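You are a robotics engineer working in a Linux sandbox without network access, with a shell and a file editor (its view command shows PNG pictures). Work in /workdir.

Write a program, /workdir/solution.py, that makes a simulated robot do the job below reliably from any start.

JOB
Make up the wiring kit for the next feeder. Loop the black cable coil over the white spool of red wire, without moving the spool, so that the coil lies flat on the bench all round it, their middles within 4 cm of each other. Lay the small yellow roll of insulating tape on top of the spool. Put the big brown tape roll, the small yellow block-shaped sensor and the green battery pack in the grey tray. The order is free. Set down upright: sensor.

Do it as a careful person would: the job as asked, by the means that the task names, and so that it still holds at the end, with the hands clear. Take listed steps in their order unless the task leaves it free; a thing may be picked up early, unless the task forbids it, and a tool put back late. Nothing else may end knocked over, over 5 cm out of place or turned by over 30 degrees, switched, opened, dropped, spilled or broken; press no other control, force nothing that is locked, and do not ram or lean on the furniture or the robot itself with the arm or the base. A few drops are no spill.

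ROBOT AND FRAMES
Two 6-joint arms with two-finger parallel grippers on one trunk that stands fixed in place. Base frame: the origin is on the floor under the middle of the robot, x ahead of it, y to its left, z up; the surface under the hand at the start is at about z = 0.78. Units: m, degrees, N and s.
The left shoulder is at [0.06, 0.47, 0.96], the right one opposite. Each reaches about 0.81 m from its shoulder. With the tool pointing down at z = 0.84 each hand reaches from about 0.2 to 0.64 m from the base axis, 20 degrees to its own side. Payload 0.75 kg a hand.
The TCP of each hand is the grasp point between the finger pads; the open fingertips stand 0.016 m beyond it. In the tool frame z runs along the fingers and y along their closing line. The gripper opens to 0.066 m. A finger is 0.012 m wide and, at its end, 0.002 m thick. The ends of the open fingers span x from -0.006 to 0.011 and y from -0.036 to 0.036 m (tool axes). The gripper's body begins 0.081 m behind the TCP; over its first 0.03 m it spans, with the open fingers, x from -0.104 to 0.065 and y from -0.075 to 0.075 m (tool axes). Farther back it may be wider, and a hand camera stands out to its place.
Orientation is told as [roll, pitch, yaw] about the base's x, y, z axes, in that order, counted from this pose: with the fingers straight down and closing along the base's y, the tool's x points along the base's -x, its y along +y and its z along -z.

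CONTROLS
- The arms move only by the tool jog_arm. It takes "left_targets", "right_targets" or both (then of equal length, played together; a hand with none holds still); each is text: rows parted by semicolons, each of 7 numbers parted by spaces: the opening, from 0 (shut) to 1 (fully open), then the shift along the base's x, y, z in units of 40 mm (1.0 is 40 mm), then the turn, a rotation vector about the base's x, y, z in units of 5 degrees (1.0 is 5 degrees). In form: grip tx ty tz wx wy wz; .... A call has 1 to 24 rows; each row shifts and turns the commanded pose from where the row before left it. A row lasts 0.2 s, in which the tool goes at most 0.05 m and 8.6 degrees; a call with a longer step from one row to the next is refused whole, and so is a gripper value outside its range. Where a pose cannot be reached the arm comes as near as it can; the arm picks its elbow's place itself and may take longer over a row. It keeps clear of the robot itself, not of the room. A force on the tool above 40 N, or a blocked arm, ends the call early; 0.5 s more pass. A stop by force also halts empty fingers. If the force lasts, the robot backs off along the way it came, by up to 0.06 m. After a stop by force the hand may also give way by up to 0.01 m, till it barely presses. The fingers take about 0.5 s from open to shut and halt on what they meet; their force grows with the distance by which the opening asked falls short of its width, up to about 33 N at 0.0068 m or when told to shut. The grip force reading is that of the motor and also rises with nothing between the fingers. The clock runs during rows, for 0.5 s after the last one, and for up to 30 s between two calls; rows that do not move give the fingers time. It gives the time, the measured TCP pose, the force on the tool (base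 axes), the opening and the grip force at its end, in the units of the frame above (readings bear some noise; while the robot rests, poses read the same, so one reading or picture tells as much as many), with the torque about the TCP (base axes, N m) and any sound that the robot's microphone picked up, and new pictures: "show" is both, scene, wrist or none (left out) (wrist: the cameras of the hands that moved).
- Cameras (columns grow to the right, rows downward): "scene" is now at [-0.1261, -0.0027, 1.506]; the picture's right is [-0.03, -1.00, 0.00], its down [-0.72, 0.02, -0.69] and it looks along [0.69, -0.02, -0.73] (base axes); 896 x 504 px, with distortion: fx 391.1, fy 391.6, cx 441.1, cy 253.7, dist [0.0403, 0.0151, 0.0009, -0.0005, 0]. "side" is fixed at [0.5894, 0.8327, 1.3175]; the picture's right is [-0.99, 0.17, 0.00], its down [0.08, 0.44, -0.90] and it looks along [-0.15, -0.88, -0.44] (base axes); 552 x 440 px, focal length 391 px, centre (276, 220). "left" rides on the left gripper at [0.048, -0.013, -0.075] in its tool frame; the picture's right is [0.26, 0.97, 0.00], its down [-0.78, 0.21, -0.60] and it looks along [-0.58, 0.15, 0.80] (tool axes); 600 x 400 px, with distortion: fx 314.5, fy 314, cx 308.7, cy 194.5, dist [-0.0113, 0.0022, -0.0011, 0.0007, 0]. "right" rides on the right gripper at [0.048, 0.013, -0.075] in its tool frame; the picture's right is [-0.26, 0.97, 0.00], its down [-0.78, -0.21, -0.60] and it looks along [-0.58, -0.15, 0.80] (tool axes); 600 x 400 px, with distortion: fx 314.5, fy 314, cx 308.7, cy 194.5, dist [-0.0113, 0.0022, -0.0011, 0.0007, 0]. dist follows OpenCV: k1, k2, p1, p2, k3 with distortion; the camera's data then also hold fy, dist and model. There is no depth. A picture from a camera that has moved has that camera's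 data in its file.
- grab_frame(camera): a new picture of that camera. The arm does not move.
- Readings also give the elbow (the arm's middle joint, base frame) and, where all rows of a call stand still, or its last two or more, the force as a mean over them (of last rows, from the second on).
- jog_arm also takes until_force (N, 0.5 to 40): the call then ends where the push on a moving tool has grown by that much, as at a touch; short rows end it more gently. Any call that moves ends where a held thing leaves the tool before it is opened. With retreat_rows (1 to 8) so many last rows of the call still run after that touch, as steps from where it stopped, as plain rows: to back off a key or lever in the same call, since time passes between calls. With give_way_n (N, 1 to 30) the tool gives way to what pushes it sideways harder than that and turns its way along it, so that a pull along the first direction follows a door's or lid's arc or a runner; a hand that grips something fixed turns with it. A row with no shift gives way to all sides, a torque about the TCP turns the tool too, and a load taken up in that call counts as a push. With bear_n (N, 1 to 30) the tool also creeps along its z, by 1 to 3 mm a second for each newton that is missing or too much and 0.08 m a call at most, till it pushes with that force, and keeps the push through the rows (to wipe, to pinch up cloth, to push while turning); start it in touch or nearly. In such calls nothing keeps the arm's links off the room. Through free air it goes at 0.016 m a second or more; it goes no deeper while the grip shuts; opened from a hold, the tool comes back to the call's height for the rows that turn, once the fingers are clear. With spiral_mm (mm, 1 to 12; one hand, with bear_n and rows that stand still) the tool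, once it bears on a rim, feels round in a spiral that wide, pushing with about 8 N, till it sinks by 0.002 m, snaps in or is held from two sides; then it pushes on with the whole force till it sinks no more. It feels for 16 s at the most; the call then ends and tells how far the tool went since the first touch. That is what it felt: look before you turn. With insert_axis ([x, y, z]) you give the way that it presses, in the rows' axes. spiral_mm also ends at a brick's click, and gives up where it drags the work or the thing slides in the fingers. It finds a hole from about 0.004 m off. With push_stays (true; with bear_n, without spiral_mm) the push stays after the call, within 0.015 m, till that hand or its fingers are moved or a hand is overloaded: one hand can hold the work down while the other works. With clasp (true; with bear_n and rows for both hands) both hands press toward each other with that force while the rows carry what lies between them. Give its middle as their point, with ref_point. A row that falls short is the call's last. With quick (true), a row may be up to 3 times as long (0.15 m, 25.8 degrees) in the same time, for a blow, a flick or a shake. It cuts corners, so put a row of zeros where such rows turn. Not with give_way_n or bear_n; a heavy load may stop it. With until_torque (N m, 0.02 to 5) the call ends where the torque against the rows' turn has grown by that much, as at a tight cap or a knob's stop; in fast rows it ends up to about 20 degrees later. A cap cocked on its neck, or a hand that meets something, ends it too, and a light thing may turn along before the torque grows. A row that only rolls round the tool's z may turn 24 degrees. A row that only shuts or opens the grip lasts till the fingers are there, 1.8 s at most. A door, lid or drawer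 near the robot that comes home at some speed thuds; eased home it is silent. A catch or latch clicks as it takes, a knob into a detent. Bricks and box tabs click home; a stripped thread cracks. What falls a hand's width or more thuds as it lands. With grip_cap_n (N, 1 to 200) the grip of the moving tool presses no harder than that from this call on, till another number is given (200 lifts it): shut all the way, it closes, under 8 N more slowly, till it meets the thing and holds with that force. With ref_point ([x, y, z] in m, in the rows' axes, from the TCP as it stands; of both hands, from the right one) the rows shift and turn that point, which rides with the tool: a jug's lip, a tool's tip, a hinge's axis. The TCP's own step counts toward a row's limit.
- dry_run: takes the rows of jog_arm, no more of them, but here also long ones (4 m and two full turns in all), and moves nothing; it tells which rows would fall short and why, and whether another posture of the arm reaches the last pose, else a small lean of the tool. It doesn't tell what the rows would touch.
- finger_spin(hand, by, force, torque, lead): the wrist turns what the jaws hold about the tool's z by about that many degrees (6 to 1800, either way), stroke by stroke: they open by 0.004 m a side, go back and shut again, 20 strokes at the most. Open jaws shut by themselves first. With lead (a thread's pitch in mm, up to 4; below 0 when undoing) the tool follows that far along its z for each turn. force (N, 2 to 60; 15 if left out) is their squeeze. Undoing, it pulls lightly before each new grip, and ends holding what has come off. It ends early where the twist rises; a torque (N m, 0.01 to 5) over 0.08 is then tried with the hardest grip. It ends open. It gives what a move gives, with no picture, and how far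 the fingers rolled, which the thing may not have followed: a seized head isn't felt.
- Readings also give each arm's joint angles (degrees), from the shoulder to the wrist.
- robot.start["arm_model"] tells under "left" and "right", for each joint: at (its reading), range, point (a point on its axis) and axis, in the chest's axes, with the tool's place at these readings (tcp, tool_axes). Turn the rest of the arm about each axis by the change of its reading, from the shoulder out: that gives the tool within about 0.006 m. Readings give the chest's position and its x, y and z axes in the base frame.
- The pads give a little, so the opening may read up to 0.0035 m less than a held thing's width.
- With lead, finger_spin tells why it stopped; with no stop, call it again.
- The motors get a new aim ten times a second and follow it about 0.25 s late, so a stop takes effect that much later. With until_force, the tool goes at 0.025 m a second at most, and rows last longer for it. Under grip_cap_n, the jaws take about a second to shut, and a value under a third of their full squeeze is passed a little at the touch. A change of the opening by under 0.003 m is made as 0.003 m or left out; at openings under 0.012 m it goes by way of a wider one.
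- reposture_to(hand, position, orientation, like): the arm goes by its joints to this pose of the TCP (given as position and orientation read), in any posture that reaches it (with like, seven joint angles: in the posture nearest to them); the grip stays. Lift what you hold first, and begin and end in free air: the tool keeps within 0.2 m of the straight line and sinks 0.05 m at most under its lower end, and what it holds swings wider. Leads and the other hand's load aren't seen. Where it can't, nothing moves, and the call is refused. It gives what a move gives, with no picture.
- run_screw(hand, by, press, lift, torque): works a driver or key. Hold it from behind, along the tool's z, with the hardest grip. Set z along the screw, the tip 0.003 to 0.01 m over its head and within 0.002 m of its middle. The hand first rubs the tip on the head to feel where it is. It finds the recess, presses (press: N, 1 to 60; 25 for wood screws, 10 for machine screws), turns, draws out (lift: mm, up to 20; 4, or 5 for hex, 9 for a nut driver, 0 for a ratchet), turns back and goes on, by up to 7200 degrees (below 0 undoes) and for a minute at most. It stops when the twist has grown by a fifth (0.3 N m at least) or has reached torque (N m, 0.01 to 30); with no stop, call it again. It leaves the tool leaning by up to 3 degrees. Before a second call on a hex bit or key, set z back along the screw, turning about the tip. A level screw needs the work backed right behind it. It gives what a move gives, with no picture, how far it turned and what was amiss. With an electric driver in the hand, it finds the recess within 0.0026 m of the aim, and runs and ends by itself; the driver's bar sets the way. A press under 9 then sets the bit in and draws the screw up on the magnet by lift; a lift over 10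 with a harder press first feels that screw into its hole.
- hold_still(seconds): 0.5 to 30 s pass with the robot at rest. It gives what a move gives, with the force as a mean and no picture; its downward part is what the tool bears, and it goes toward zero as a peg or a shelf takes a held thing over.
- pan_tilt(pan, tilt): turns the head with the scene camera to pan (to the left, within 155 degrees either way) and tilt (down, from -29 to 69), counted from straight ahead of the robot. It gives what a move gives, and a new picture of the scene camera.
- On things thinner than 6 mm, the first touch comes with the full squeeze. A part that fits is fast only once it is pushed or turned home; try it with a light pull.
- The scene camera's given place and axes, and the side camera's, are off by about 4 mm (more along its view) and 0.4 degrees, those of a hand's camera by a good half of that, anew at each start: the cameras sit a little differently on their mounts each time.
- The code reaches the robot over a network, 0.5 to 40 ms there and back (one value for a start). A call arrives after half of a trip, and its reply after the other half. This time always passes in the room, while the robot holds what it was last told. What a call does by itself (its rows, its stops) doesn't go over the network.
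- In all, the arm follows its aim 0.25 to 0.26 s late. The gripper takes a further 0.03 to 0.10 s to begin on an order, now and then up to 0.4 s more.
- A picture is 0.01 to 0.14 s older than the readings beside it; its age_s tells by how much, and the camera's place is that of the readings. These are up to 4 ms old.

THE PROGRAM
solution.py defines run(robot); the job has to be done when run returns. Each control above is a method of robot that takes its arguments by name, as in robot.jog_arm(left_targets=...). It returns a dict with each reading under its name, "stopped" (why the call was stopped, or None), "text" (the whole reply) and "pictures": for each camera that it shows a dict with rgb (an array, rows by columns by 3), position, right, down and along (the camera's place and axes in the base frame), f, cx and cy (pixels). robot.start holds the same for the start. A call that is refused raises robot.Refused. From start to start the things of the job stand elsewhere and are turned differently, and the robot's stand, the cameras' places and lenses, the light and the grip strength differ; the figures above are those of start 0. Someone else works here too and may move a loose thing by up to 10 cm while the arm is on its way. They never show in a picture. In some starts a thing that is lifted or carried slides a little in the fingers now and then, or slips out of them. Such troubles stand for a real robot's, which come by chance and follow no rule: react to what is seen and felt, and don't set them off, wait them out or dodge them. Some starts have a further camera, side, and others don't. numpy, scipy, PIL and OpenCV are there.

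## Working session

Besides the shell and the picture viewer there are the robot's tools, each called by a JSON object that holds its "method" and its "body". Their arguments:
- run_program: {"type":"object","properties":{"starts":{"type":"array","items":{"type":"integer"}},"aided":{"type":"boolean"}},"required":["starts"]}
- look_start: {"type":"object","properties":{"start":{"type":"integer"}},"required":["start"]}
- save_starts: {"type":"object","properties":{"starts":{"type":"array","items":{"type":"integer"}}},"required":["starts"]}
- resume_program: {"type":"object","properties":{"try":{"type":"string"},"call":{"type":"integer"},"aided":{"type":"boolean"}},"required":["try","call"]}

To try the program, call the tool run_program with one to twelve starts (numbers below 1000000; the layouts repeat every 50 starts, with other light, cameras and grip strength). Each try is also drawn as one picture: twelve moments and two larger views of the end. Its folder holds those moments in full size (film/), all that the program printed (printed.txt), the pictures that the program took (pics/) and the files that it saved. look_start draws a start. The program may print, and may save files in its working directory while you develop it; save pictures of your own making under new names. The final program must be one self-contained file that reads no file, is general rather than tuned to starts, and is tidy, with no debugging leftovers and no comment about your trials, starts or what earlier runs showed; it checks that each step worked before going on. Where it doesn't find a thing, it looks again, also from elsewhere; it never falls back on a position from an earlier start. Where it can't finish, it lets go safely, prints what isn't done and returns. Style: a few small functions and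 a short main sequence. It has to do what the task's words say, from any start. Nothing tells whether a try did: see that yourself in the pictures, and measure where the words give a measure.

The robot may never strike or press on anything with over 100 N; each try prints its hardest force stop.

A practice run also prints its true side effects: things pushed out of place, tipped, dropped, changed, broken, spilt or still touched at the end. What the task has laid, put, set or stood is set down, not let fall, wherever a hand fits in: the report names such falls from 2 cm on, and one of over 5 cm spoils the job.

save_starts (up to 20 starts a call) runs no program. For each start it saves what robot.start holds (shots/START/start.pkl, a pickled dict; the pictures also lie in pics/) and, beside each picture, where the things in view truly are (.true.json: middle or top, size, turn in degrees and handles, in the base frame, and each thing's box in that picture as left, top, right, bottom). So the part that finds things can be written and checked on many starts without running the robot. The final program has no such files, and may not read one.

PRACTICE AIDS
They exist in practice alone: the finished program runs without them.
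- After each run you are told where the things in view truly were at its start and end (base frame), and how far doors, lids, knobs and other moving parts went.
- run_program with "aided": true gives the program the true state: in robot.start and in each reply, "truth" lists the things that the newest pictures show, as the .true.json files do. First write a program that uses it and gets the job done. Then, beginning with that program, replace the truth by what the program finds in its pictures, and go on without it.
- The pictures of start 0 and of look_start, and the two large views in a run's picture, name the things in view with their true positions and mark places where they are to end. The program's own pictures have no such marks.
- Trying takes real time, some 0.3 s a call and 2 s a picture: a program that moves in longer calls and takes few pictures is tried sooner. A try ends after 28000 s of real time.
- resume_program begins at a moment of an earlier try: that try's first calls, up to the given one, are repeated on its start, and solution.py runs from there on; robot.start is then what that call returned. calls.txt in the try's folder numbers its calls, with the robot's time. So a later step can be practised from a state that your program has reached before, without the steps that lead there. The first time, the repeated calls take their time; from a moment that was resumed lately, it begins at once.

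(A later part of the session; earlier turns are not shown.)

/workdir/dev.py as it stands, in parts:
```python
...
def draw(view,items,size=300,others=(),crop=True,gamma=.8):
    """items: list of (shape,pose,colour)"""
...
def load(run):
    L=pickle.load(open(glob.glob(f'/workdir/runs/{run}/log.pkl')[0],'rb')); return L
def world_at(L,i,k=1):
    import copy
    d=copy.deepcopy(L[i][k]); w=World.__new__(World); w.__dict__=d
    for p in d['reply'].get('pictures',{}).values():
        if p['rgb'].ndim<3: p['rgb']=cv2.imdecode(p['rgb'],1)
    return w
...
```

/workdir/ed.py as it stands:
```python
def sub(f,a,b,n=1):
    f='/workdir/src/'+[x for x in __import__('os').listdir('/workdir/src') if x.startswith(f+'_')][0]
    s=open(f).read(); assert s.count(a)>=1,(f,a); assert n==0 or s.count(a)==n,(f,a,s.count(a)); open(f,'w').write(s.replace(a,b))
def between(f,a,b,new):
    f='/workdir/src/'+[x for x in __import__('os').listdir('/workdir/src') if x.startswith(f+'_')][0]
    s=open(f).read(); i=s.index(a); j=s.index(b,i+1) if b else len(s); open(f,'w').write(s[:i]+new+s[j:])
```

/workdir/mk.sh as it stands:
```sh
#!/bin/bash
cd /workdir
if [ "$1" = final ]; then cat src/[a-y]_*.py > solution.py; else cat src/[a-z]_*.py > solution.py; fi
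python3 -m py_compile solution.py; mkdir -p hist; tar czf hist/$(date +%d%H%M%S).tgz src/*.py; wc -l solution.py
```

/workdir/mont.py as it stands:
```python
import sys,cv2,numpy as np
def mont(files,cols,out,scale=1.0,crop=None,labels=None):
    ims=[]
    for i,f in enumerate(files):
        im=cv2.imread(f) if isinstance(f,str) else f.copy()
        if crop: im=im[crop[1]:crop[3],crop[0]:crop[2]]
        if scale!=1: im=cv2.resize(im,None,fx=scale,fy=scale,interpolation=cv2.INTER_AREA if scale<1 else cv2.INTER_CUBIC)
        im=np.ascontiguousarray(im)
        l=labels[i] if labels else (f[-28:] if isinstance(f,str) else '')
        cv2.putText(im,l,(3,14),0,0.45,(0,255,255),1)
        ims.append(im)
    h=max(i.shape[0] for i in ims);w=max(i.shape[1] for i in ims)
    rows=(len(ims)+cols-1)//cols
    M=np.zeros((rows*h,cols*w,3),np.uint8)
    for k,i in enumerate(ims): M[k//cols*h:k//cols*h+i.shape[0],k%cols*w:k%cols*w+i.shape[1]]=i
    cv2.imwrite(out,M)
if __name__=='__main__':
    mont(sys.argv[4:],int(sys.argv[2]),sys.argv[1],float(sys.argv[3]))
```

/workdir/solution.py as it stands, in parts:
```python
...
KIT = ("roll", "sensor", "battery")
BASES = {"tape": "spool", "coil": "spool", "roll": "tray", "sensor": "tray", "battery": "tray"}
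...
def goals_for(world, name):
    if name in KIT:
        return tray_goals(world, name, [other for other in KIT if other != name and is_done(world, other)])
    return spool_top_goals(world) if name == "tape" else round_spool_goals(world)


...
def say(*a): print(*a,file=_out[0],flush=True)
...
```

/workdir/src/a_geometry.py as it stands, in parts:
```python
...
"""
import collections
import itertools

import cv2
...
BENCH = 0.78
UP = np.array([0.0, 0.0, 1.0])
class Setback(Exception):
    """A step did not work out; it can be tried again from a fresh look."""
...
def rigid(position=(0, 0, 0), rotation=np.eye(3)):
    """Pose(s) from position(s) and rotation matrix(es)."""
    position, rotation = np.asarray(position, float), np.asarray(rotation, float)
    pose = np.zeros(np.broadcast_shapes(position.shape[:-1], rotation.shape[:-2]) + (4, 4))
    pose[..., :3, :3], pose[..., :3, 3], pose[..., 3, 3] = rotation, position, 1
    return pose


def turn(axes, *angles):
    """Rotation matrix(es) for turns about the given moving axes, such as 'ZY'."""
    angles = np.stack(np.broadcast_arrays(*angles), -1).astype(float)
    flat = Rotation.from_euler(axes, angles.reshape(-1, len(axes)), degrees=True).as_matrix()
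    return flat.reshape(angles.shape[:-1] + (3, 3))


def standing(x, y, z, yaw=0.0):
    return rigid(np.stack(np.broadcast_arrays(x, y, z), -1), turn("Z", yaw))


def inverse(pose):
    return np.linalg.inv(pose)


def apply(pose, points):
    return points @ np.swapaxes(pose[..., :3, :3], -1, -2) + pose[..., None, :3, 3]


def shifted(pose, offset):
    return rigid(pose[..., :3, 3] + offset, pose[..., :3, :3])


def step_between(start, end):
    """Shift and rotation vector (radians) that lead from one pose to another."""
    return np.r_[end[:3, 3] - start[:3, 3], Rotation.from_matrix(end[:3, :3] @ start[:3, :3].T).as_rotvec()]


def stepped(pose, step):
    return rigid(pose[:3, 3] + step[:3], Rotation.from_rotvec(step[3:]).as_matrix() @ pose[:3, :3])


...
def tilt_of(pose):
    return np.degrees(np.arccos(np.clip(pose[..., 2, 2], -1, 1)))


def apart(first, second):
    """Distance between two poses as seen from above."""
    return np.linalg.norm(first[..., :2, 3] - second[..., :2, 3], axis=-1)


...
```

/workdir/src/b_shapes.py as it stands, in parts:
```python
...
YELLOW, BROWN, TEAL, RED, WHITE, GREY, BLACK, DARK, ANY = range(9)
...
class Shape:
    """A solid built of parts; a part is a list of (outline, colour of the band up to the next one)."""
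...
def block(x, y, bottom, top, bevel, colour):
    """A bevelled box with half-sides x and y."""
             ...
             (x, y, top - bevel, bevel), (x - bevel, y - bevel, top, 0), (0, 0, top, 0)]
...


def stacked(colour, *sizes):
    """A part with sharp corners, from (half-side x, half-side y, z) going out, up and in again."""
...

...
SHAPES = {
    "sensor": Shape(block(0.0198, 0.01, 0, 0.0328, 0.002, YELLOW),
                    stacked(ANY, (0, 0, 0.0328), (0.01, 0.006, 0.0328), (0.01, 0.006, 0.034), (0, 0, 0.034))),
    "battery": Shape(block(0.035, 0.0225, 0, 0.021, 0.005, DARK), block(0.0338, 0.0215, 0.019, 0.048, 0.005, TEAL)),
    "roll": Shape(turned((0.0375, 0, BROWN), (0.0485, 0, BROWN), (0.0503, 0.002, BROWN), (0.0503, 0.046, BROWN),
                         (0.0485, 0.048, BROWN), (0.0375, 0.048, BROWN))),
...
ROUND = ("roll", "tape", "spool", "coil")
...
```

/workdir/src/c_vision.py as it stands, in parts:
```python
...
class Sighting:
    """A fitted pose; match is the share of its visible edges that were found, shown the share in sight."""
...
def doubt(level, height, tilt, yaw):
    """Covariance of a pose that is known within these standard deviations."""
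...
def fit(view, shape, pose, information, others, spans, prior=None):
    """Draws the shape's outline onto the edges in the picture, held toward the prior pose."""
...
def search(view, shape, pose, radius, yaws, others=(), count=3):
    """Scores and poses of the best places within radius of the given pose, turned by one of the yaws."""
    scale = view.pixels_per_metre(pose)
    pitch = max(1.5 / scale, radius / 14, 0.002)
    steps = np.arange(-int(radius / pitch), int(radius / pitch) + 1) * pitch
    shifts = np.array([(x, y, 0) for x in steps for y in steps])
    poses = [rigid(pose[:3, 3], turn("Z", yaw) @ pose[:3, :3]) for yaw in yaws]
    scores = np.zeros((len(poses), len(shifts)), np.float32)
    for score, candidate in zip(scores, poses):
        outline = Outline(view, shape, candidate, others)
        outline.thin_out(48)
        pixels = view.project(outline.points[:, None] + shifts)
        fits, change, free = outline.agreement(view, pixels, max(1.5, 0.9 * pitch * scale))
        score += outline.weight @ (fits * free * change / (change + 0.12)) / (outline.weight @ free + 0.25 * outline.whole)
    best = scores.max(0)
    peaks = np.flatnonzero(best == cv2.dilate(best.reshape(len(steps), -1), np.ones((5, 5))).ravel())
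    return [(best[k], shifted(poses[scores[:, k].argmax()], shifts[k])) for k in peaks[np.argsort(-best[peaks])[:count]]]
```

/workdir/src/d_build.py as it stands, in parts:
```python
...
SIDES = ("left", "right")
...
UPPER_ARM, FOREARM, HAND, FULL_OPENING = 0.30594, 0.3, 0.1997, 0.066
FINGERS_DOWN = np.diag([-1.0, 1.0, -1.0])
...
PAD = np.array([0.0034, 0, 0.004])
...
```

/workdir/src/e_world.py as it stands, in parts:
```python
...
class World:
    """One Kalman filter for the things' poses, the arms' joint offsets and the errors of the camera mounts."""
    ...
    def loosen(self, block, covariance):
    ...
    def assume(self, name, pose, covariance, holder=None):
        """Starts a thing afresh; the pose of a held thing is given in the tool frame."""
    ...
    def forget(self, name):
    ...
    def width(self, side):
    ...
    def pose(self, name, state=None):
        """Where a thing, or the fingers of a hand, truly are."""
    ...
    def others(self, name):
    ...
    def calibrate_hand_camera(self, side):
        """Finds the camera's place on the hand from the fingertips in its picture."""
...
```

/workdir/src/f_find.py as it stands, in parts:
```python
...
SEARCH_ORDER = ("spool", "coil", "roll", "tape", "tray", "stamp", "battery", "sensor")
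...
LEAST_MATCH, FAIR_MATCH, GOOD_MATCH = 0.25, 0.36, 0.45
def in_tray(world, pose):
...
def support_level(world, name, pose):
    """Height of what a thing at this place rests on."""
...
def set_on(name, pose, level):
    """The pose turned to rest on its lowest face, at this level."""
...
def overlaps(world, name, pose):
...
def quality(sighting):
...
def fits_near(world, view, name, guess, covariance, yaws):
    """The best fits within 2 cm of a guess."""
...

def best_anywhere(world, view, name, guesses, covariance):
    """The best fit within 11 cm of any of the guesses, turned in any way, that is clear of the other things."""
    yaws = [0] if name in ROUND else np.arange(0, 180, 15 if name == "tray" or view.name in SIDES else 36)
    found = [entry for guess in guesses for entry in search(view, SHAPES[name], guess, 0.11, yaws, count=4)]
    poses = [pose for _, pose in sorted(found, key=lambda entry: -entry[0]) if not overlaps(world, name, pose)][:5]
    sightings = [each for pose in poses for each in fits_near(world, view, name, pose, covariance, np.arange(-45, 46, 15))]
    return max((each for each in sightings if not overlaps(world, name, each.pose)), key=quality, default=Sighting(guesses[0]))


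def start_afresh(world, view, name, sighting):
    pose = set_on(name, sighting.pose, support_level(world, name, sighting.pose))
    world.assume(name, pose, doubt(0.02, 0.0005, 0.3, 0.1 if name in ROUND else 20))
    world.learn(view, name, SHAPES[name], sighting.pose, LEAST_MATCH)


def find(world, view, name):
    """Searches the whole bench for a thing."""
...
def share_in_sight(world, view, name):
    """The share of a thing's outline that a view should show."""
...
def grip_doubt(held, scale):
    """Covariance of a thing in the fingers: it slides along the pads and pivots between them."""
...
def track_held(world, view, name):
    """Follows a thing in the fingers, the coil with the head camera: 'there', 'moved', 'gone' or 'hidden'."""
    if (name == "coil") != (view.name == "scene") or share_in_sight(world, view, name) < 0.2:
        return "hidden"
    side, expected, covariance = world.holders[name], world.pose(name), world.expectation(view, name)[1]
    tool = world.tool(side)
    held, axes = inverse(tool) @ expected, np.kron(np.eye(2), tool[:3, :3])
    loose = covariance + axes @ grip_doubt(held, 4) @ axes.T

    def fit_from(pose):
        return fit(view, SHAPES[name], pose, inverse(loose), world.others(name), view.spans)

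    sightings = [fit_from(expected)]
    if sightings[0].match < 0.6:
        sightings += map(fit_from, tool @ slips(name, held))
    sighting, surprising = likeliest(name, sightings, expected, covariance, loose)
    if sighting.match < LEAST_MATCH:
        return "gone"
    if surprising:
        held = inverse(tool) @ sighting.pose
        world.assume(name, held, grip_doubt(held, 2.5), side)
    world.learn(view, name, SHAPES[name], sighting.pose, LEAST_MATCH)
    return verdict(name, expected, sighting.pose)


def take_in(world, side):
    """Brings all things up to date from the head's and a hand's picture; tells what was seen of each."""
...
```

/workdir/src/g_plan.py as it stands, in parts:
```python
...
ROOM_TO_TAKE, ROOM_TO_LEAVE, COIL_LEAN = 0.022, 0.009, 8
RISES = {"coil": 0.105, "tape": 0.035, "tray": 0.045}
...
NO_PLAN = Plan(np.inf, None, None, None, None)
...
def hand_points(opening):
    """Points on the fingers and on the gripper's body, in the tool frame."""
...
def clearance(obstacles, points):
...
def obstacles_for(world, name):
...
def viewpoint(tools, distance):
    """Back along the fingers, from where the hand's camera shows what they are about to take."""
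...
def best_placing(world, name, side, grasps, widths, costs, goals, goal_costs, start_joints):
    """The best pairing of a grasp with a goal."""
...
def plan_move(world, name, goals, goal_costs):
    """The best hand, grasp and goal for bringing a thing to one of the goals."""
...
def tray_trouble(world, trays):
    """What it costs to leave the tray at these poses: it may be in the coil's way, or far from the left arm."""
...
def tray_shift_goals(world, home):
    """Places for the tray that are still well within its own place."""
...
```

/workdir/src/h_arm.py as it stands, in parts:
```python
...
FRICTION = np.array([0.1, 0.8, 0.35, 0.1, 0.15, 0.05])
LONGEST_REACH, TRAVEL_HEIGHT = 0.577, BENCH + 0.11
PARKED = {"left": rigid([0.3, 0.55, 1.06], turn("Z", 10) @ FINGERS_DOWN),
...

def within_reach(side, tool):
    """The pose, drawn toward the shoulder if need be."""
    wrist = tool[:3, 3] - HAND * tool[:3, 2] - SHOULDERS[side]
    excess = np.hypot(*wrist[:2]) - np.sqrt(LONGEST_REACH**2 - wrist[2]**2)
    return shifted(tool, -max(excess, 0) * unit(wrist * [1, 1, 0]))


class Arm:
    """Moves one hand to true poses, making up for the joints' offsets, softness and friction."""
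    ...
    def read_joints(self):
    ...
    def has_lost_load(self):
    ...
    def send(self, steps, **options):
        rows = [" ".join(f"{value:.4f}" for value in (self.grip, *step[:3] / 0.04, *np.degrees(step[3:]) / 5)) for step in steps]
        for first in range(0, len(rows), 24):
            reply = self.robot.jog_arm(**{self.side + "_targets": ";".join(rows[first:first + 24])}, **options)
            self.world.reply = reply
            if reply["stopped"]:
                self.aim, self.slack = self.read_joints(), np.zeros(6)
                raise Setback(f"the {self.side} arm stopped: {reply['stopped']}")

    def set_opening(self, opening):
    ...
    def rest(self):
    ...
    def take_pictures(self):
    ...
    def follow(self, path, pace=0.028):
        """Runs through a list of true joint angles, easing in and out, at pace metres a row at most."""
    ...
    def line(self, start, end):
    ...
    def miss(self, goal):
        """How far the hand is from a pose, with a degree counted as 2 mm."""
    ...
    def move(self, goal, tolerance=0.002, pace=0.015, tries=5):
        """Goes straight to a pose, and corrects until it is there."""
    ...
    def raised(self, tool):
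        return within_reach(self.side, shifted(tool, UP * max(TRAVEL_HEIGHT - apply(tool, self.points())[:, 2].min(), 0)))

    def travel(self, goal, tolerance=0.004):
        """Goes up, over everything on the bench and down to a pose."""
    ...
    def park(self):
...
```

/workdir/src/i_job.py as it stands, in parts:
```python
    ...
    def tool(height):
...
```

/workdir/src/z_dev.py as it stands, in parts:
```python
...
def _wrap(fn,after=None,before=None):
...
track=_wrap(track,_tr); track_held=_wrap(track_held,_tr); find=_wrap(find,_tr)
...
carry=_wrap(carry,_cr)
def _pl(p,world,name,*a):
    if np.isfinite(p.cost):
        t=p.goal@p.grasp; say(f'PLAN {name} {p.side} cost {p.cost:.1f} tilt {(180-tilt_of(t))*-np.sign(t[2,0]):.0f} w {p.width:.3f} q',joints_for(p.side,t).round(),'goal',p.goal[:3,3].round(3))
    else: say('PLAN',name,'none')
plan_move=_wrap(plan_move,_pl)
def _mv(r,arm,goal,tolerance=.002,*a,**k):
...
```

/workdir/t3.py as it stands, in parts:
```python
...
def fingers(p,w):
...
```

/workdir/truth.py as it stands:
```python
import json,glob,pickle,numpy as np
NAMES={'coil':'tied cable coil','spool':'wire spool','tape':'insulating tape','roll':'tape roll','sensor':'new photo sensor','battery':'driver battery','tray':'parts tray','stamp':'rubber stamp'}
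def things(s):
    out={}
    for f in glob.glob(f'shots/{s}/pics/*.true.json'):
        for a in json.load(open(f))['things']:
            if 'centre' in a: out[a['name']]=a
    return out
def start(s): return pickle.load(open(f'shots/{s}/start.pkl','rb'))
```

```bash
cd /workdir; export OMP_NUM_THREADS=1; cat > sl.py <<'E'
from dev import *
import sys
for a in sys.argv[1:]:
  for d in sorted(glob.glob(f'runs/{a}*')):
    L=load(d.split('/')[-1]); first={}; out={}
    for i in range(len(L)):
        for k in (0,1):
            w=World.__new__(World); w.__dict__=L[i][k]
            for n,h in w.holders.items():
                if h and n!='tray':
                    held=inverse(w.tool(h))@w.pose(n)
                    if n not in first: first[n]=held; out[n]=[]
                    if k:
                        pad=lambda H:apply(inverse(H),PAD[None])[0]
                        st=step_between(first[n],held)
                        out[n].append(f"{(pad(held)-pad(first[n]))[2]*1000:.0f}/{np.degrees(np.arccos(np.clip(held[:3,2]@first[n][:3,2],-1,1))):.0f}")
    print(d[5:],' | '.join(n[:4]+' '+' '.join(v[:2]+v[-1:]) for n,v in out.items()))
E
python3 sl.py 011 012 015
```

```text
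011_start0 tape 1/1 1/1 2/1 | coil -2/4 -2/5 -7/14 | sens -0/0 -0/1 -0/2 | batt 1/1 7/1 6/1 | roll 20/6 20/6 20/6
011_start1 tape -0/0 -0/1 0/0 | coil -3/6 -3/6 -1/5 | sens -0/1 0/1 0/1 | batt -1/2 -1/1 -0/0 | roll -2/0 -2/0 -2/0
011_start5 tape 0/1 0/1 1/1 | coil -4/16 -4/20 -5/19 | sens 1/1 1/0 1/0 | batt -0/4 -1/4 0/1 | roll -0/1 -0/1 0/1
011_start8 tape 3/2 3/1 3/1 | coil -2/12 -1/13 -1/13 | sens -1/2 1/2 1/1 | batt -1/4 -1/3 1/0 | roll 1/4 1/4 1/4
012_start10 tape 1/1 1/1 1/2 | coil 0/0 -1/1 -2/2 | sens 0/2 0/2 0/2 | batt -1/1 -2/3 -2/3
012_start11 tape 0/1 0/1 0/1 | coil -0/7 -1/8 -1/9 | sens 2/2 2/1 1/2 | batt 2/2 1/2 1/1 | roll -0/1 -0/1 0/2
012_start12 tape 0/1 0/1 1/2 | coil -0/5 -1/7 -1/7 | sens -1/1 0/3 2/4 | batt -0/2 -0/2 -1/2 | roll 18/1 28/12 28/12
012_start2 tape 1/0 1/1 1/2 | coil -1/6 -1/8 -1/9 | sens 0/1 0/1 0/1 | batt 1/1 0/2 0/3 | roll 1/7 1/7 1/7
012_start4 tape -0/1 0/0 0/1 | coil 0/1 -1/1 -1/1
012_start6 tape -0/1 0/1 0/1 | coil 0/4 -0/6 -0/7 | sens -0/1 0/1 0/1 | batt 0/1 -1/1 -2/2 | roll -1/1 -1/2 -1/1
012_start7 tape 0/1 0/1 0/1 | coil 1/5 1/6 1/6 | sens -2/1 -2/1 -2/1 | batt 0/1 2/1 2/1 | roll -0/0 -0/1 -0/1
012_start9 tape 1/1 1/1 2/1 | coil 0/7 1/8 0/10 | sens -0/2 -0/2 0/2 | batt 0/1 -0/1 -0/1
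015_start10 tape 0/1 1/1 1/2 | coil -1/1 -1/1 -1/1 | roll 1/6 1/6 1/6
015_start12 tape 0/1 1/1 1/1 | coil 2/7 2/7 2/7 | roll -3/3 -1/6 -1/7 | sens 1/1 2/0 3/1 | batt 1/1 10/2 10/3
015_start13 tape 0/1 0/1 0/0 | coil 1/9 1/10 2/11 | roll -1/4 -1/4 -0/4 | sens -0/1 -0/2 0/2 | batt 1/1 1/2 1/1
015_start14 tape 1/1 1/1 2/2 | coil 2/9 2/11 1/12 | roll -2/0 0/3 0/4 | sens 0/1 0/1 -0/1 | batt 0/0 -0/0 -0/0
015_start15 tape 0/0 1/0 1/0 | coil 1/8 1/9 1/9 | roll -4/3 -4/4 -2/5 | sens 0/1 1/1 0/1 | batt -2/4 -2/4 -2/4
015_start16 tape -1/0 -0/1 -0/1 | coil -0/2 -1/2 0/3 | roll 1/1 1/1 1/1 | sens -0/1 -0/1 -1/2
015_start17 tape 0/1 0/1 0/1 | coil 1/6 0/7 -0/8 | roll 1/4 1/3 -0/2 | sens 0/1 -0/1 -0/1 | batt -1/1 -1/0 -2/3
015_start18 tape 1/1 1/1 2/2 | coil 1/5 1/5 0/6 | roll -1/4 -1/4 -1/4 | sens -0/1 -1/1 0/1 | batt -1/0 -1/0 -1/0
015_start4 tape 1/1 1/0 1/0 | coil 0/0 -0/0 0/1 | roll 0/1 0/1 1/1 | sens 0/2 0/2 0/2 | batt 0/1 0/1 0/2
015_start9 tape 0/1 1/1 1/1 | coil 4/12 4/14 7/23 | roll -0/3 0/3 1/4 | sens 0/0 -0/0 -0/0 | batt 1/0 1/0 1/1
```

```bash
cd /workdir; cat > src/i_job.py <<'E'
# ---------------------------------------------------------------- handling

def look(arm):
    arm.take_pictures()
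    if arm.has_lost_load():
        raise Setback(f"the {arm.load} slipped out of the fingers")
    if arm.load:
        arm.world.loosen(arm.load, grip_doubt(arm.world.poses[arm.load], 0.4))
    return take_in(arm.world, arm.side)


def confirm(arm, names, allowed):
    """Looks, and makes sure that these things are where they were."""
    news = look(arm)
    for name in names:
        if news[name] not in allowed:
            if news[name] != "moved":
                arm.world.forget(name)
            raise Setback(f"the {name} is not where it was ({news[name]})")


def clear_of_things(arm, tool):
    """The pose, raised until the hand is well clear of everything."""
    obstacles, points = obstacles_for(arm.world.layout(), arm.load), arm.points()
    while clearance(obstacles, apply(tool, points)) < 0.018:
        tool = shifted(tool, UP * 0.005)
    return tool


def finger_depth(name, pose, tool):
    """How far the fingertips reach below the top of a thing."""
    return apply(pose, SHAPES[name].corners)[:, 2].max() - apply(tool, hand_points(FULL_OPENING)[0])[:, 2].min()


def above(name, pose, tool, margin):
    return shifted(tool, UP * (finger_depth(name, pose, tool) + margin))


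def pick_up(arm, name, plan):
    world = arm.world

    def grasp():
        return world.pose(name) @ plan.grasp

    arm.set_opening(plan.width + ROOM_TO_TAKE)
    arm.travel(clear_of_things(arm, viewpoint(grasp(), 0.11)), 0.01)
    confirm(arm, [name], ("there",))
    arm.move(above(name, world.pose(name), grasp(), 0.012), 0.004)
    confirm(arm, [name], ("there", "hidden"))
    arm.move(above(name, world.pose(name), grasp(), 0.008), pace=0.01)
    arm.move(grasp(), pace=0.008, tries=2)
    confirm(arm, [name], ("there", "hidden", "gone"))
    arm.move(grasp(), tries=3)
    off = step_between(np.eye(4), inverse(grasp()) @ arm.tool)
    if np.linalg.norm(off[:3]) > 0.007:
        raise Setback(f"the fingers did not get round the {name}")
    arm.set_opening(0)
    if not -0.007 < world.width(arm.side) - plan.width < 0.006:
        world.forget(name)
        raise Setback(f"the fingers did not close on the {name}")
    held = inverse(plan.grasp @ stepped(np.eye(4), off * [1, 0, 1, 0, 1, 0]))
    world.assume(name, held, grip_doubt(held, 1), arm.side)
    world.loosen(arm.side, np.diag([0.05, 0.15, 0.15, 0.3, 0.3, 0.3])**2)


def lift(arm):
    """Raises the load, and sees how it has settled in the fingers."""
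    high = arm.raised(arm.tool)
    arm.move(shifted(arm.tool, UP * min(high[2, 3] - arm.tool[2, 3], 0.03)), 0.01, 0.008, 2)
    arm.move(high, 0.012, tries=2)
    arm.world.loosen(arm.load, grip_doubt(arm.world.poses[arm.load], 1))
    look(arm)


def lift_firmly(arm):
    """Lifts the load; if it has slid toward the fingertips, it is set back to be taken again."""
    name, world = arm.load, arm.world
    origin, tool = world.pose(name), arm.tool
    lift(arm)
    if finger_depth(name, origin, origin @ inverse(world.pose(name)) @ arm.tool) < 0.68 * finger_depth(name, origin, tool):
        lower(arm, origin)
        let_go(arm)
        raise Setback(f"the {name} slid in the fingers")


def plan_setting_down(arm, to_bench):
    """The goal for the load, which may land at a slight tilt and pivot flat between the pads."""
    name, layout, pivots = arm.load, arm.world.layout(), np.array([0, -4, 4, -8, 8])
    grasp = inverse(layout[name]) @ arm.tool
    grasps, widths = grasp @ rigid(PAD, turn("Y", pivots)) @ rigid(-PAD), np.full(len(pivots), arm.world.width(arm.side))

    def plan_to(layout, name, goals):
        return best_placing(layout, name, arm.side, grasps, widths, (pivots / 4)**2, goals)

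    plan = NO_PLAN if to_bench else best_route(layout, name, plan_to)
    if plan.goal is None:
        plan = plan_to(layout, name, bench_goals(layout, name, resting(name, layout[name])))
    if plan.goal is None:
        raise Setback(f"there is no way to set the {name} down")
    return plan.goal @ plan.grasp @ inverse(grasp)


def carry(arm, to_bench=False):
    """Brings the load over its goal, and returns that goal."""
    name = arm.load
    for attempt in range(5):
        goal = plan_setting_down(arm, to_bench)
        hover = shifted(goal @ inverse(arm.world.pose(name)) @ arm.tool, UP * RISES.get(name, 0.065))
        if attempt and arm.miss(hover) < 0.02 * attempt:
            arm.move(hover)
            return goal
        arm.travel(hover)
        look(arm)
    raise Setback(f"the {name} did not get over its place")


def lower(arm, goal):
    """Lowers the load to its goal, which goes with the spool or tray that it belongs to, and on until it rests."""
    name, world = arm.load, arm.world
    bases = {base: world.pose(base) for base in world.poses if base == BASES[name] and apart(goal, world.pose(base)) < 0.12}

    def tool(height):
        place = next((world.pose(base) @ inverse(before) @ goal for base, before in bases.items()), goal)
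        return shifted(place @ inverse(world.pose(name)) @ arm.tool, UP * height)

    for height in (RISES.get(name, 0.065) * 0.7, 0.012):
        arm.move(tool(height), pace=0.01, tries=2)
        confirm(arm, [*bases, name], ("there", "hidden"))
        arm.move(tool(height), pace=0.01, tries=2)
        if apart(arm.tool, tool(0)) > 0.011:
            raise Setback(f"the {name} is not over its place")
    arm.move(tool(0.004), pace=0.005, tries=2)
    press_home(arm)


def gap_under_load(arm):
    pose = arm.world.pose(arm.load)
    return apply(pose, SHAPES[arm.load].corners)[:, 2].min() - support_level(arm.world, arm.load, pose)


def press_home(arm):
    """Sinks in small steps until the load, or a fingertip, rests."""
    stalls = 0
    while stalls < (1 if gap_under_load(arm) < 0.003 else 3) and gap_under_load(arm) > -0.008:
        before = arm.tool
        arm.follow(arm.line(before, shifted(before, -UP * 0.004)), 0.003)
        stalls = stalls + 1 if before[2, 3] - arm.tool[2, 3] < 0.0015 else 0
    if gap_under_load(arm) > 0.014:
        raise Setback(f"the {arm.load} is caught on something")


def let_go(arm):
    name, world = arm.load, arm.world
    pose, tool = world.pose(name), arm.tool
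    world.assume(name, set_on(name, pose, support_level(world, name, pose)), doubt(0.004, 0.0005, 0.3, 0.1 if name in ROUND else 4))
    arm.set_opening(world.width(arm.side) + ROOM_TO_LEAVE + 0.001)
    arm.move(above(name, pose, tool, 0.02), 0.008, 0.01, 4)
    arm.move(clear_of_things(arm, viewpoint(tool, 0.1)), 0.015, tries=2)
    arm.set_opening(FULL_OPENING)
    confirm(arm, [name], ("there", "moved"))


def recover(arm):
    """After a setback: notes a lost load, and frees and raises an empty hand."""
    arm.rest()
    if arm.has_lost_load():
        arm.world.forget(arm.load)
    if arm.load == "tray":
        let_go(arm)
    if not arm.load and not arm.parked:
        if arm.grip == 0:
            arm.set_opening(arm.world.width(arm.side) + ROOM_TO_LEAVE)
        arm.move(arm.raised(arm.tool), 0.012, 0.01, 3)


def give_up(arm):
    """Sets the load on the bench or, failing that, on whatever lies under it."""
    try:
        lift(arm)
        lower(arm, carry(arm, to_bench=True))
    except Setback:
        with contextlib.suppress(Setback):
            press_home(arm)
    let_go(arm)


# ---------------------------------------------------------------- the job

MOST_STEPS, MOST_TRIES = 45, 7
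LOOKOUTS = [(side, rigid([x, y, 1.03], turn("Y", -tilt) @ FINGERS_DOWN))
            for side, y in (("left", 0.22), ("right", -0.22)) for x, tilt in ((0.2, 0), (0.45, 10))]
WORDS = {"tape": "the insulating tape is not on the spool", "coil": "the coil is not round the spool",
         "roll": "the tape roll is not in the tray", "sensor": "the sensor is not upright in the tray",
         "battery": "the battery pack is not in the tray"}


class Job:
    def __init__(self, robot):
        self.robot, self.world = robot, World(robot.start)
        self.arms = {side: Arm(robot, self.world, side) for side in SIDES}
        self.tries, self.surveyed = collections.Counter(), False
        for side in SIDES:
            self.world.calibrate_hand_camera(side)

    def missing(self):
        return [name for name in SEARCH_ORDER if name not in self.world.poses and name != "stamp"]

    def not_done(self):
        return [name for name in BASES if self.world.holders.get(name) or not is_in_place(self.world.layout(), name)]

    def survey(self):
        """Looks over the bench with the head, then with the hands for what is still missing."""
        world = self.world
        for arm in self.arms.values():
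            arm.park()
        world.reply = self.robot.pan_tilt(pan=0, tilt=50)
        view = world.view("scene")
        for name in SEARCH_ORDER:
            if name in world.poses and not world.holders[name] and track(world, view, name) == "gone":
                world.forget(name)
            if name not in world.poses:
                find(world, view, name)
        for side, lookout in LOOKOUTS:
            if self.missing() and not self.arms[side].load:
                self.use(side).set_opening(FULL_OPENING)
                self.arms[side].travel(lookout, 0.02)
                self.arms[side].take_pictures()
                view = world.view(side)
                for name in self.missing():
                    find(world, view, name)
        self.surveyed = True

    def use(self, side):
        """One arm, with the other out of its way."""
        self.arms["left" if side == "right" else "right"].park()
        return self.arms[side]

    def choose(self):
        """The next thing to move and the plan for it. The empty tray is first drawn aside a little if it has to be."""
        layout, to_do = self.world.layout(), self.not_done()
        if {"tray", "spool"} <= set(layout) and self.tries["tray"] < MOST_TRIES and set(KIT) <= set(to_do):
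            plan = plan_move(layout, "tray", tray_shift_goals(layout)) if tray_trouble(layout, layout["tray"]) > 1.5 else NO_PLAN
            if plan.goal is not None:
                return "tray", plan
        for name in to_do:
            plan = best_route(layout, name, plan_move) if self.tries[name] < MOST_TRIES else NO_PLAN
            if plan.goal is not None:
                return name, plan
        return None, NO_PLAN

    def move_thing(self, name, plan):
        arm = self.use(plan.side)
        self.tries[name] += 1
        pick_up(arm, name, plan)
        if name == "tray":
            self.tries[name] = MOST_TRIES
            arm.move(shifted(plan.goal @ inverse(self.world.pose(name)) @ arm.tool, UP * 0.003), 0.003, 0.008, 3)
        else:
            lift_firmly(arm)
            lower(arm, carry(arm))
        let_go(arm)

    def resume(self, arm):
        """Goes on with a load that is still in the hand."""
        self.use(arm.side)
        self.tries[arm.load] += 0.5
        lift(arm)
        lower(arm, carry(arm, to_bench=self.tries[arm.load] % 3 == 0 or self.tries[arm.load] > MOST_TRIES))
        let_go(arm)

    def step(self):
        """Does the next thing there is to do; false when a fresh look shows nothing more."""
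        if self.missing() and not self.surveyed:
            self.survey()
        holding = [arm for arm in self.arms.values() if arm.load]
        name, plan = (None, NO_PLAN) if holding else self.choose()
        surveyed, self.surveyed = self.surveyed, False
        if holding:
            self.resume(holding[0])
        elif name:
            self.move_thing(name, plan)
        elif surveyed:
            return False
        else:
            self.survey()
        return True

    def recover(self):
        for arm in self.arms.values():
            with contextlib.suppress(Setback):
                recover(arm)

    def finish(self):
        """Empties the hands, takes them clear and says what is not done."""
        for arm in self.arms.values():
            with contextlib.suppress(Setback):
                if arm.load:
                    give_up(arm)
            with contextlib.suppress(Setback):
                arm.park()
        print("Not done: " + "; ".join(WORDS[name] for name in self.not_done()) if self.not_done() else "The kit is made up.")


def run(robot):
    job = Job(robot)
    for _ in range(MOST_STEPS):
        try:
            if not job.step():
                break
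        except Setback as setback:
            print("Setback:", setback)
            job.recover()
    job.finish()
E
cat > e1.py <<'E'
from ed import *
sub('a','import collections\n','import collections\nimport contextlib\n')
sub('f','''    if sighting.match < LEAST_MATCH:
        return "gone"
    if surprising:
        held''','''    if sighting.match < LEAST_MATCH:
        return "hidden"
    if surprising:
        held''')
sub('f',"the coil with the head camera: 'there', 'moved', 'gone' or 'hidden'","the coil with the head camera: 'there', 'moved' or 'hidden'")
sub('h','''            reply = self.robot.jog_arm(**{self.side + "_targets": ";".join(rows[first:first + 24])}, **options)
            self.world.reply = reply
            if reply["stopped"]:
                self.aim, self.slack = self.read_joints(), np.zeros(6)
                raise Setback(f"the {self.side} arm stopped: {reply['stopped']}")
''','''            try:
                self.world.reply = self.robot.jog_arm(**{self.side + "_targets": ";".join(rows[first:first + 24])}, **options)
                trouble = self.world.reply["stopped"]
            except self.robot.Refused as refusal:
                trouble = f"refused: {refusal}"
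            if trouble:
                self.aim, self.slack = self.read_joints(), np.zeros(6)
                raise Setback(f"the {self.side} arm stopped: {trouble}")
''')
sub('h','LONGEST_REACH, TRAVEL_HEIGHT = 0.577, BENCH + 0.11','LONGEST_REACH, TRAVEL_REACH, TRAVEL_HEIGHT = 0.577, 0.569, BENCH + 0.11')
sub('h','def within_reach(side, tool):','def within_reach(side, tool, reach=LONGEST_REACH):')
sub('h','np.sqrt(LONGEST_REACH**2 - wrist[2]**2)','np.sqrt(reach**2 - wrist[2]**2)')
sub('h','''        return within_reach(self.side, shifted(tool, UP * max(TRAVEL_HEIGHT - apply(tool, self.points())[:, 2].min(), 0)))''','''        rise = max(TRAVEL_HEIGHT - apply(tool, self.points())[:, 2].min(), 0)
        return within_reach(self.side, shifted(tool, UP * rise), TRAVEL_REACH)''')
sub('z','''def _pl(p,world,name,*a):
    if np.isfinite(p.cost):''','''def _pl(r,job):
    name,p=r
    if np.isfinite(p.cost):''')
sub('z','plan_move=_wrap(plan_move,_pl)','Job.choose=_wrap(Job.choose,_pl)')
E
python3 e1.py; export OMP_NUM_THREADS=1; time python3 p1.py
```

```text
0 [27] tray 18mm -10d (4s); 1  (4s); 2 [2] tray 18mm -10d; 3 [24] tray 39mm 20d | roll l 4.2 t48 | batt l 7.0 t-0 | batt r 4.3 t30; 4 [11] tray 11mm 5d; 5 [6] tray 14mm 0d; 7 [2] tray 21mm 0d; 9 [2] tray 18mm -5d | batt l 4.7 t-30; 10 batt l 7.0 t-0 | batt r 4.8 t30; 12 [11] tray 39mm 15d | batt l 5.8 t30; 14 no tray; 17 [4] tray 7mm 5d; 22 [30] tray 38mm -15d; 25 [10] tray 10mm -5d; 26 [27] tray 14mm -10d; 29 [34] tray 35mm 20d | roll l 6.4 t48 | batt l 6.3 t38; 31 [5] tray 32mm -10d | batt l 7.6 t38; 34 [16] tray 32mm 0d; 35 [27] tray 25mm -5d; 37 [10] tray 39mm 20d; 38 [12] tray 39mm -10d
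real	1m9.512s
user	2m9.508s
sys	0m6.678s
```

```bash
cd /workdir; export OMP_NUM_THREADS=1; S="3 9 10 11 12 29 31 37 38 22"; echo rbs; ORDER="roll battery sensor" python3 p1.py $S; cat > x3.txt <<'E'
_br=best_route
def best_route(w,n,pt):
    if n!='sensor' or is_in_place(w,'battery'): return _br(w,n,pt)
    g=goals_for(w,n); loc=inverse(w['tray'])@g.poses; grp=(loc[:,1,3]>0)*2+(np.abs(loc[:,0,0])>.7); best=(np.inf,None)
    for k in np.unique(grp):
        p=pt(w,n,Goals(g.poses[grp==k],g.costs[grp==k]))
        if p.goal is None: continue
        w2={**w,n:p.goal}; c=p.cost+min(plan_move(w2,'battery',goals_for(w2,'battery')).cost,20)
        if c<best[0]: best=c,p
    return best[1] or _br(w,n,pt)
E
echo look; X="$(cat x3.txt)" ORDER="roll sensor battery" python3 p1.py $S
```

```text
rbs
3 [24] tray 39mm 20d | roll l 4.2 t48 | batt l 6.1 t-0; 9 [2] tray 18mm -5d | batt l 4.2 t23 | sens l 7.4 t-38; 10 batt l 4.4 t38 | sens r 5.2 t38; 11 batt l 4.3 t-23 | sens r 6.7 t53; 12 [11] tray 39mm 15d | sens l 8.7 t-0 | sens r 6.7 t45; 29 [34] tray 35mm 20d | roll l 6.4 t48 | batt l 4.3 t30 | sens ---; 31 [5] tray 32mm -10d | sens ---; 37 [10] tray 39mm 20d | sens l 7.1 t-30; 38 [12] tray 39mm -10d | sens l 7.2 t-38; 22 [30] tray 38mm -15d | sens l 6.2 t-30
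look
3 [24] tray 39mm 20d | roll l 4.2 t48 | batt l 7.0 t-0 | batt r 4.3 t30; 9 [2] tray 18mm -5d | batt l 4.7 t-30; 12 [11] tray 39mm 15d; 29 [34] tray 35mm 20d | roll l 6.4 t48 | batt l 5.2 t38; 31 [5] tray 32mm -10d | sens l 5.3 t45; 37 [10] tray 39mm 20d; 38 [12] tray 39mm -10d; 22 [30] tray 38mm -15d
```

```bash
cd /workdir; cat > e1.py <<'E'
from ed import *
sub('g','''def best_route(''','''def plan_sensor(layout, goals, plan_to):
    """Of the plans for each side of the tray and each way round, the one that leaves the battery the easiest way in."""
    def total(plan):
        after = {**layout, "sensor": plan.goal}
        return plan.cost + min(plan_move(after, "battery", goals_for(after, "battery")).cost, 12)

    local = inverse(layout["tray"]) @ goals.poses
    groups = 2 * (local[:, 1, 3] > 0) + (np.abs(local[:, 0, 0]) > 0.7)
    plans = [plan_to(layout, "sensor", Goals(goals.poses, np.where(groups == group, goals.costs, np.inf))) for group in range(4)]
    return min((plan for plan in plans if plan.goal is not None), key=total, default=NO_PLAN)


def best_route(''')
sub('g','''    direct = plan_to(layout, name, goals)
''','''    if name == "sensor" and tilt_of(layout[name]) <= 60 and "battery" in layout and not is_in_place(layout, "battery"):
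        direct = plan_sensor(layout, goals, plan_to)
    else:
        direct = plan_to(layout, name, goals)
''')
E
python3 e1.py; export OMP_NUM_THREADS=1; cat > t18.py <<'E'
from dev import *
ims=[]
for run,i in (('015_start16',26),('015_start16',27),('015_start16',28),('015_start13',26),('015_start18',27),('015_start18',28),('015_start17',29),('015_start17',30)):
    L=load(run); w=world_at(L,i); v=w.view('left')
    ims.append(draw(v,[(SHAPES['sensor'],w.pose('sensor'),(0,0,255))],300,gamma=1))
cv2.imwrite('v/a.png',np.vstack([np.hstack(ims[:4]),np.hstack(ims[4:])]))
E
python3 t18.py; cat rp.py
```

```text
import dev,sys,os
from dev import *
from multiprocessing import Pool
Q=[0,0,0]
_l=dev.likeliest
def lk(name,ss,*a):
    r=_l(name,ss,*a); Q[:]=r[0].match,r[0].shown,ss[0].match,r[1]; return r
dev.likeliest=lk
def err(w,n):
    a=[t for t in w.reply.get('truth',[]) if t['name']==NAMES[n] and 'centre' in t]
    if not a: return None
    a=a[0]; p=w.pose(n); return np.r_[(apply(p,np.array([[0,0,BULKS[n][4]/2]]))[0]-a['centre'])*1000,0 if n in ROUND else wrapped(yaw_of(p)-a['yaw'],180),tilt_of(p)-a['tilt']].round().astype(int)
def one(run):
    L=load(run); out=[]; cnt=collections.Counter()
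    for i in range(len(L)):
        w=world_at(L,i,0); cams=list(w.reply['pictures']); side=[c for c in cams if c in SIDES]
        if not side or i==0 or L[i][0]['reply']['time']!=L[i][1]['reply']['time']: continue
        for n,h in w.holders.items():
            if h: w.loosen(n,grip_doubt(w.poses[n],.4))
        for cam in ('scene',side[0]):
            v=w.view(cam)
            for n in [n for n in SEARCH_ORDER if n in w.poses]:
                Q[:]=0,0,0,0; e0=err(w,n); r=(track_held if w.holders[n] else track)(w,v,n); e1=err(w,n); cnt[cam[0]+r[0]]+=1
                if r in('gone','moved') or Q[3] or (r=='hidden' and Q[0]): out.append(f"L{i}:{n[:4]}@{cam[0]}{'*'*bool(w.holders[n])}:{r}{'!'*int(Q[3])} {Q[0]:.2f}/{Q[1]:.1f}({Q[2]:.2f})"+(f' {e0}>{e1}' if Q[3] and r!='hidden' else ''))
    return run+' '+str(dict(cnt))+'\n  '+' | '.join(out)
if __name__=='__main__':
    runs=[os.path.basename(d) for a in sys.argv[1:] for d in sorted(glob.glob(f'runs/{a}*'))]
    with Pool(2) as P:
        for l in P.imap(one,runs): print(l)
```

View /workdir/v/a.png

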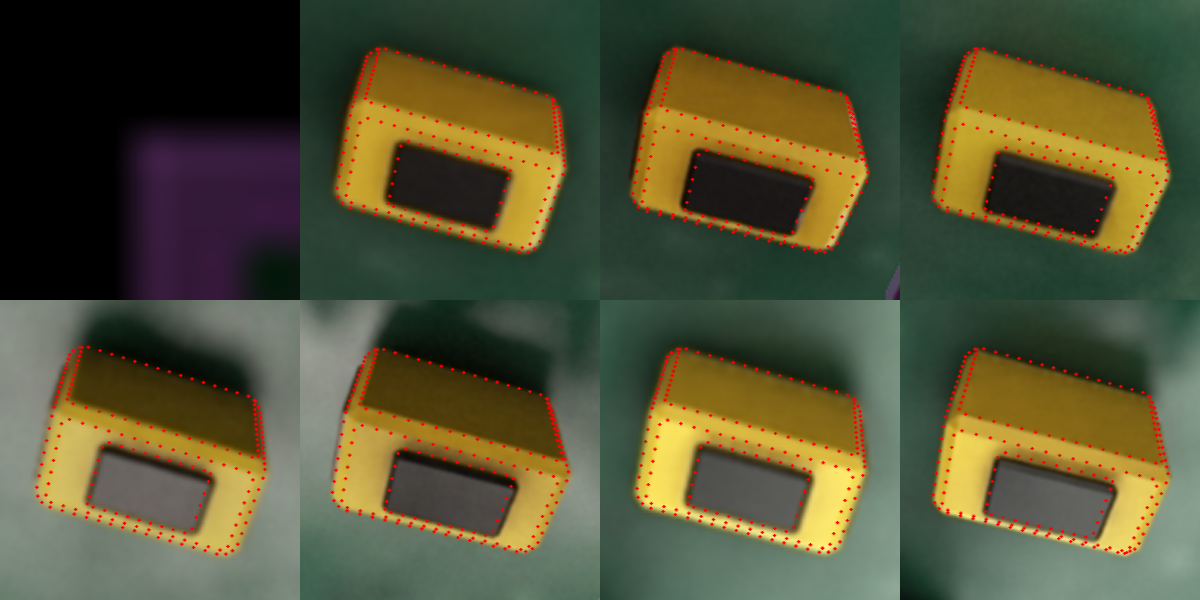

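```bash
cd /workdir; cat > e1.py <<'E'
from ed import *
sub('c','''    poses = [rigid(pose[:3, 3], turn("Z", yaw) @ pose[:3, :3]) for yaw in yaws]
''','''    middle = apply(pose, shape.corners).mean(0)
    poses = [standing(*middle, yaw) @ shifted(pose, -middle) for yaw in yaws]
''')
between('f','def best_anywhere','def start_afresh','''def toppled(world, name, pose):
    """A box at the same place on each of its other faces."""
    place, level = middle_of(name, pose)[:2], support_level(world, name, pose)
    return [centred(name, set_on(name, pose @ rigid(rotation=rotation), level), place)
            for rotation in turn("XY", (90, -90, 0, 0, 180), (0, 0, 90, -90, 0))]


def best_anywhere(world, view, name, guesses, covariance):
    """The best fit within 11 cm of any of the guesses that is clear of the other things; a box may also have toppled."""
    def best(poses, yaws):
        sightings = [each for pose in poses for each in fits_near(world, view, name, pose, covariance, yaws)]
        return max((each for each in sightings if not overlaps(world, name, each.pose)), key=quality, default=Sighting(guesses[0]))

    yaws = [0] if name in ROUND else np.arange(0, 180, 15 if name == "tray" or view.name in SIDES else 36)
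    found = [entry for guess in guesses for entry in search(view, SHAPES[name], guess, 0.11, yaws, count=4)]
    poses = [pose for _, pose in sorted(found, key=lambda entry: -entry[0])]
    plain = best([pose for pose in poses if not overlaps(world, name, pose)][:5], np.arange(-45, 46, 15))
    if name not in BOXES or quality(plain) > 0.7:
        return plain
    fallen = best([each for pose in poses[:2] for each in toppled(world, name, pose)], np.arange(0, 180, 20))
    return fallen if quality(fallen) > quality(plain) + 0.1 else plain


''')
sub('b','stacked(ANY, (0, 0, 0.0328)','stacked(GREY, (0, 0, 0.0328)')
E
python3 e1.py; export OMP_NUM_THREADS=1; cat > t19.py <<'E'
import dev,sys
from dev import *
from multiprocessing import Pool
def one(run):
    L=load(run); res=collections.defaultdict(list)
    for i in range(len(L)):
        w=world_at(L,i,1)
        if 'sensor' not in w.poses: continue
        for cam in w.reply['pictures']:
            if cam=='right' or cam=='side' or (cam=='scene' and i%5): continue
            v=w.view(cam)
            if share_in_sight(w,v,'sensor')<.5 or cam=='left' and np.linalg.norm(w.pose('sensor')[:3,3]-v.eye)>.3: continue
            r=[]
            for col in (ANY,GREY):
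                sh=Shape(block(0.0198, 0.01, 0, 0.0328, 0.002, YELLOW),stacked(col, (0, 0, 0.0328), (0.01, 0.006, 0.0328), (0.01, 0.006, 0.034), (0, 0, 0.034)))
                r.append(fit(v,sh,w.pose('sensor'),inverse(doubt(.01,.002,1,10)),w.others('sensor'),v.spans).match)
            res[cam[0]+'*'*bool(w.holders['sensor'])+'t'*bool(in_tray(w,w.pose('sensor')))].append(r)
    return res
runs=[d[5:] for d in sorted(glob.glob('runs/01[25]*'))]
R=collections.defaultdict(list)
with Pool(2) as P:
    for r in P.imap(one,runs):
        for k in r: R[k]+=r[k]
for k in R: print(k,len(R[k]),np.percentile(R[k],[2,10,50],axis=0).T.round(2).tolist())
E
python3 t19.py
```

```text
s 97 [[0.45, 0.47, 0.56], [0.38, 0.44, 0.54]]
l 62 [[0.48, 0.57, 0.74], [0.46, 0.52, 0.69]]
l* 16 [[0.43, 0.52, 0.6], [0.35, 0.4, 0.52]]
l*t 97 [[0.22, 0.23, 0.42], [0.18, 0.21, 0.35]]
lt 35 [[0.29, 0.44, 0.61], [0.31, 0.41, 0.6]]
st 32 [[0.35, 0.39, 0.47], [0.27, 0.36, 0.42]]
```

```bash
cd /workdir; sed -i 's/stacked(GREY, (0, 0, 0.0328)/stacked(ANY, (0, 0, 0.0328)/' src/b_shapes.py; cat > x2.py <<'E'
_carry=carry; DROPPED=set()
def carry(arm,*a,**k):
    name=arm.load
    if name not in DROPPED and name in ('sensor','battery','tape','roll','coil'):
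        DROPPED.add(name); rng=np.random.default_rng(int(abs(arm.tool[0,3])*1e6))
        goal=plan_setting_down(arm,False); hover=arm.raised(shifted(goal@inverse(arm.world.pose(name))@arm.tool,UP*.065))
        k=rng.choice([0,.3,.6,1]) if name in KIT else rng.choice([0,.3]); st=step_between(arm.tool,hover)*k; st[3:]+=rng.normal(size=3)*[.25,.25,0]*(name in BOXES)
        arm.travel(stepped(arm.tool,st),.01); say('DROP',name,k,'c',CALLS[0])
        try: arm.set_opening(arm.world.width(arm.side)+.02)
        except Setback: pass
        arm.set_opening(0); raise Setback('dropped on purpose')
    return _carry(arm,*a,**k)
E
./mk.sh; cat x2.py >> solution.py
```

```text
1605 solution.py
```

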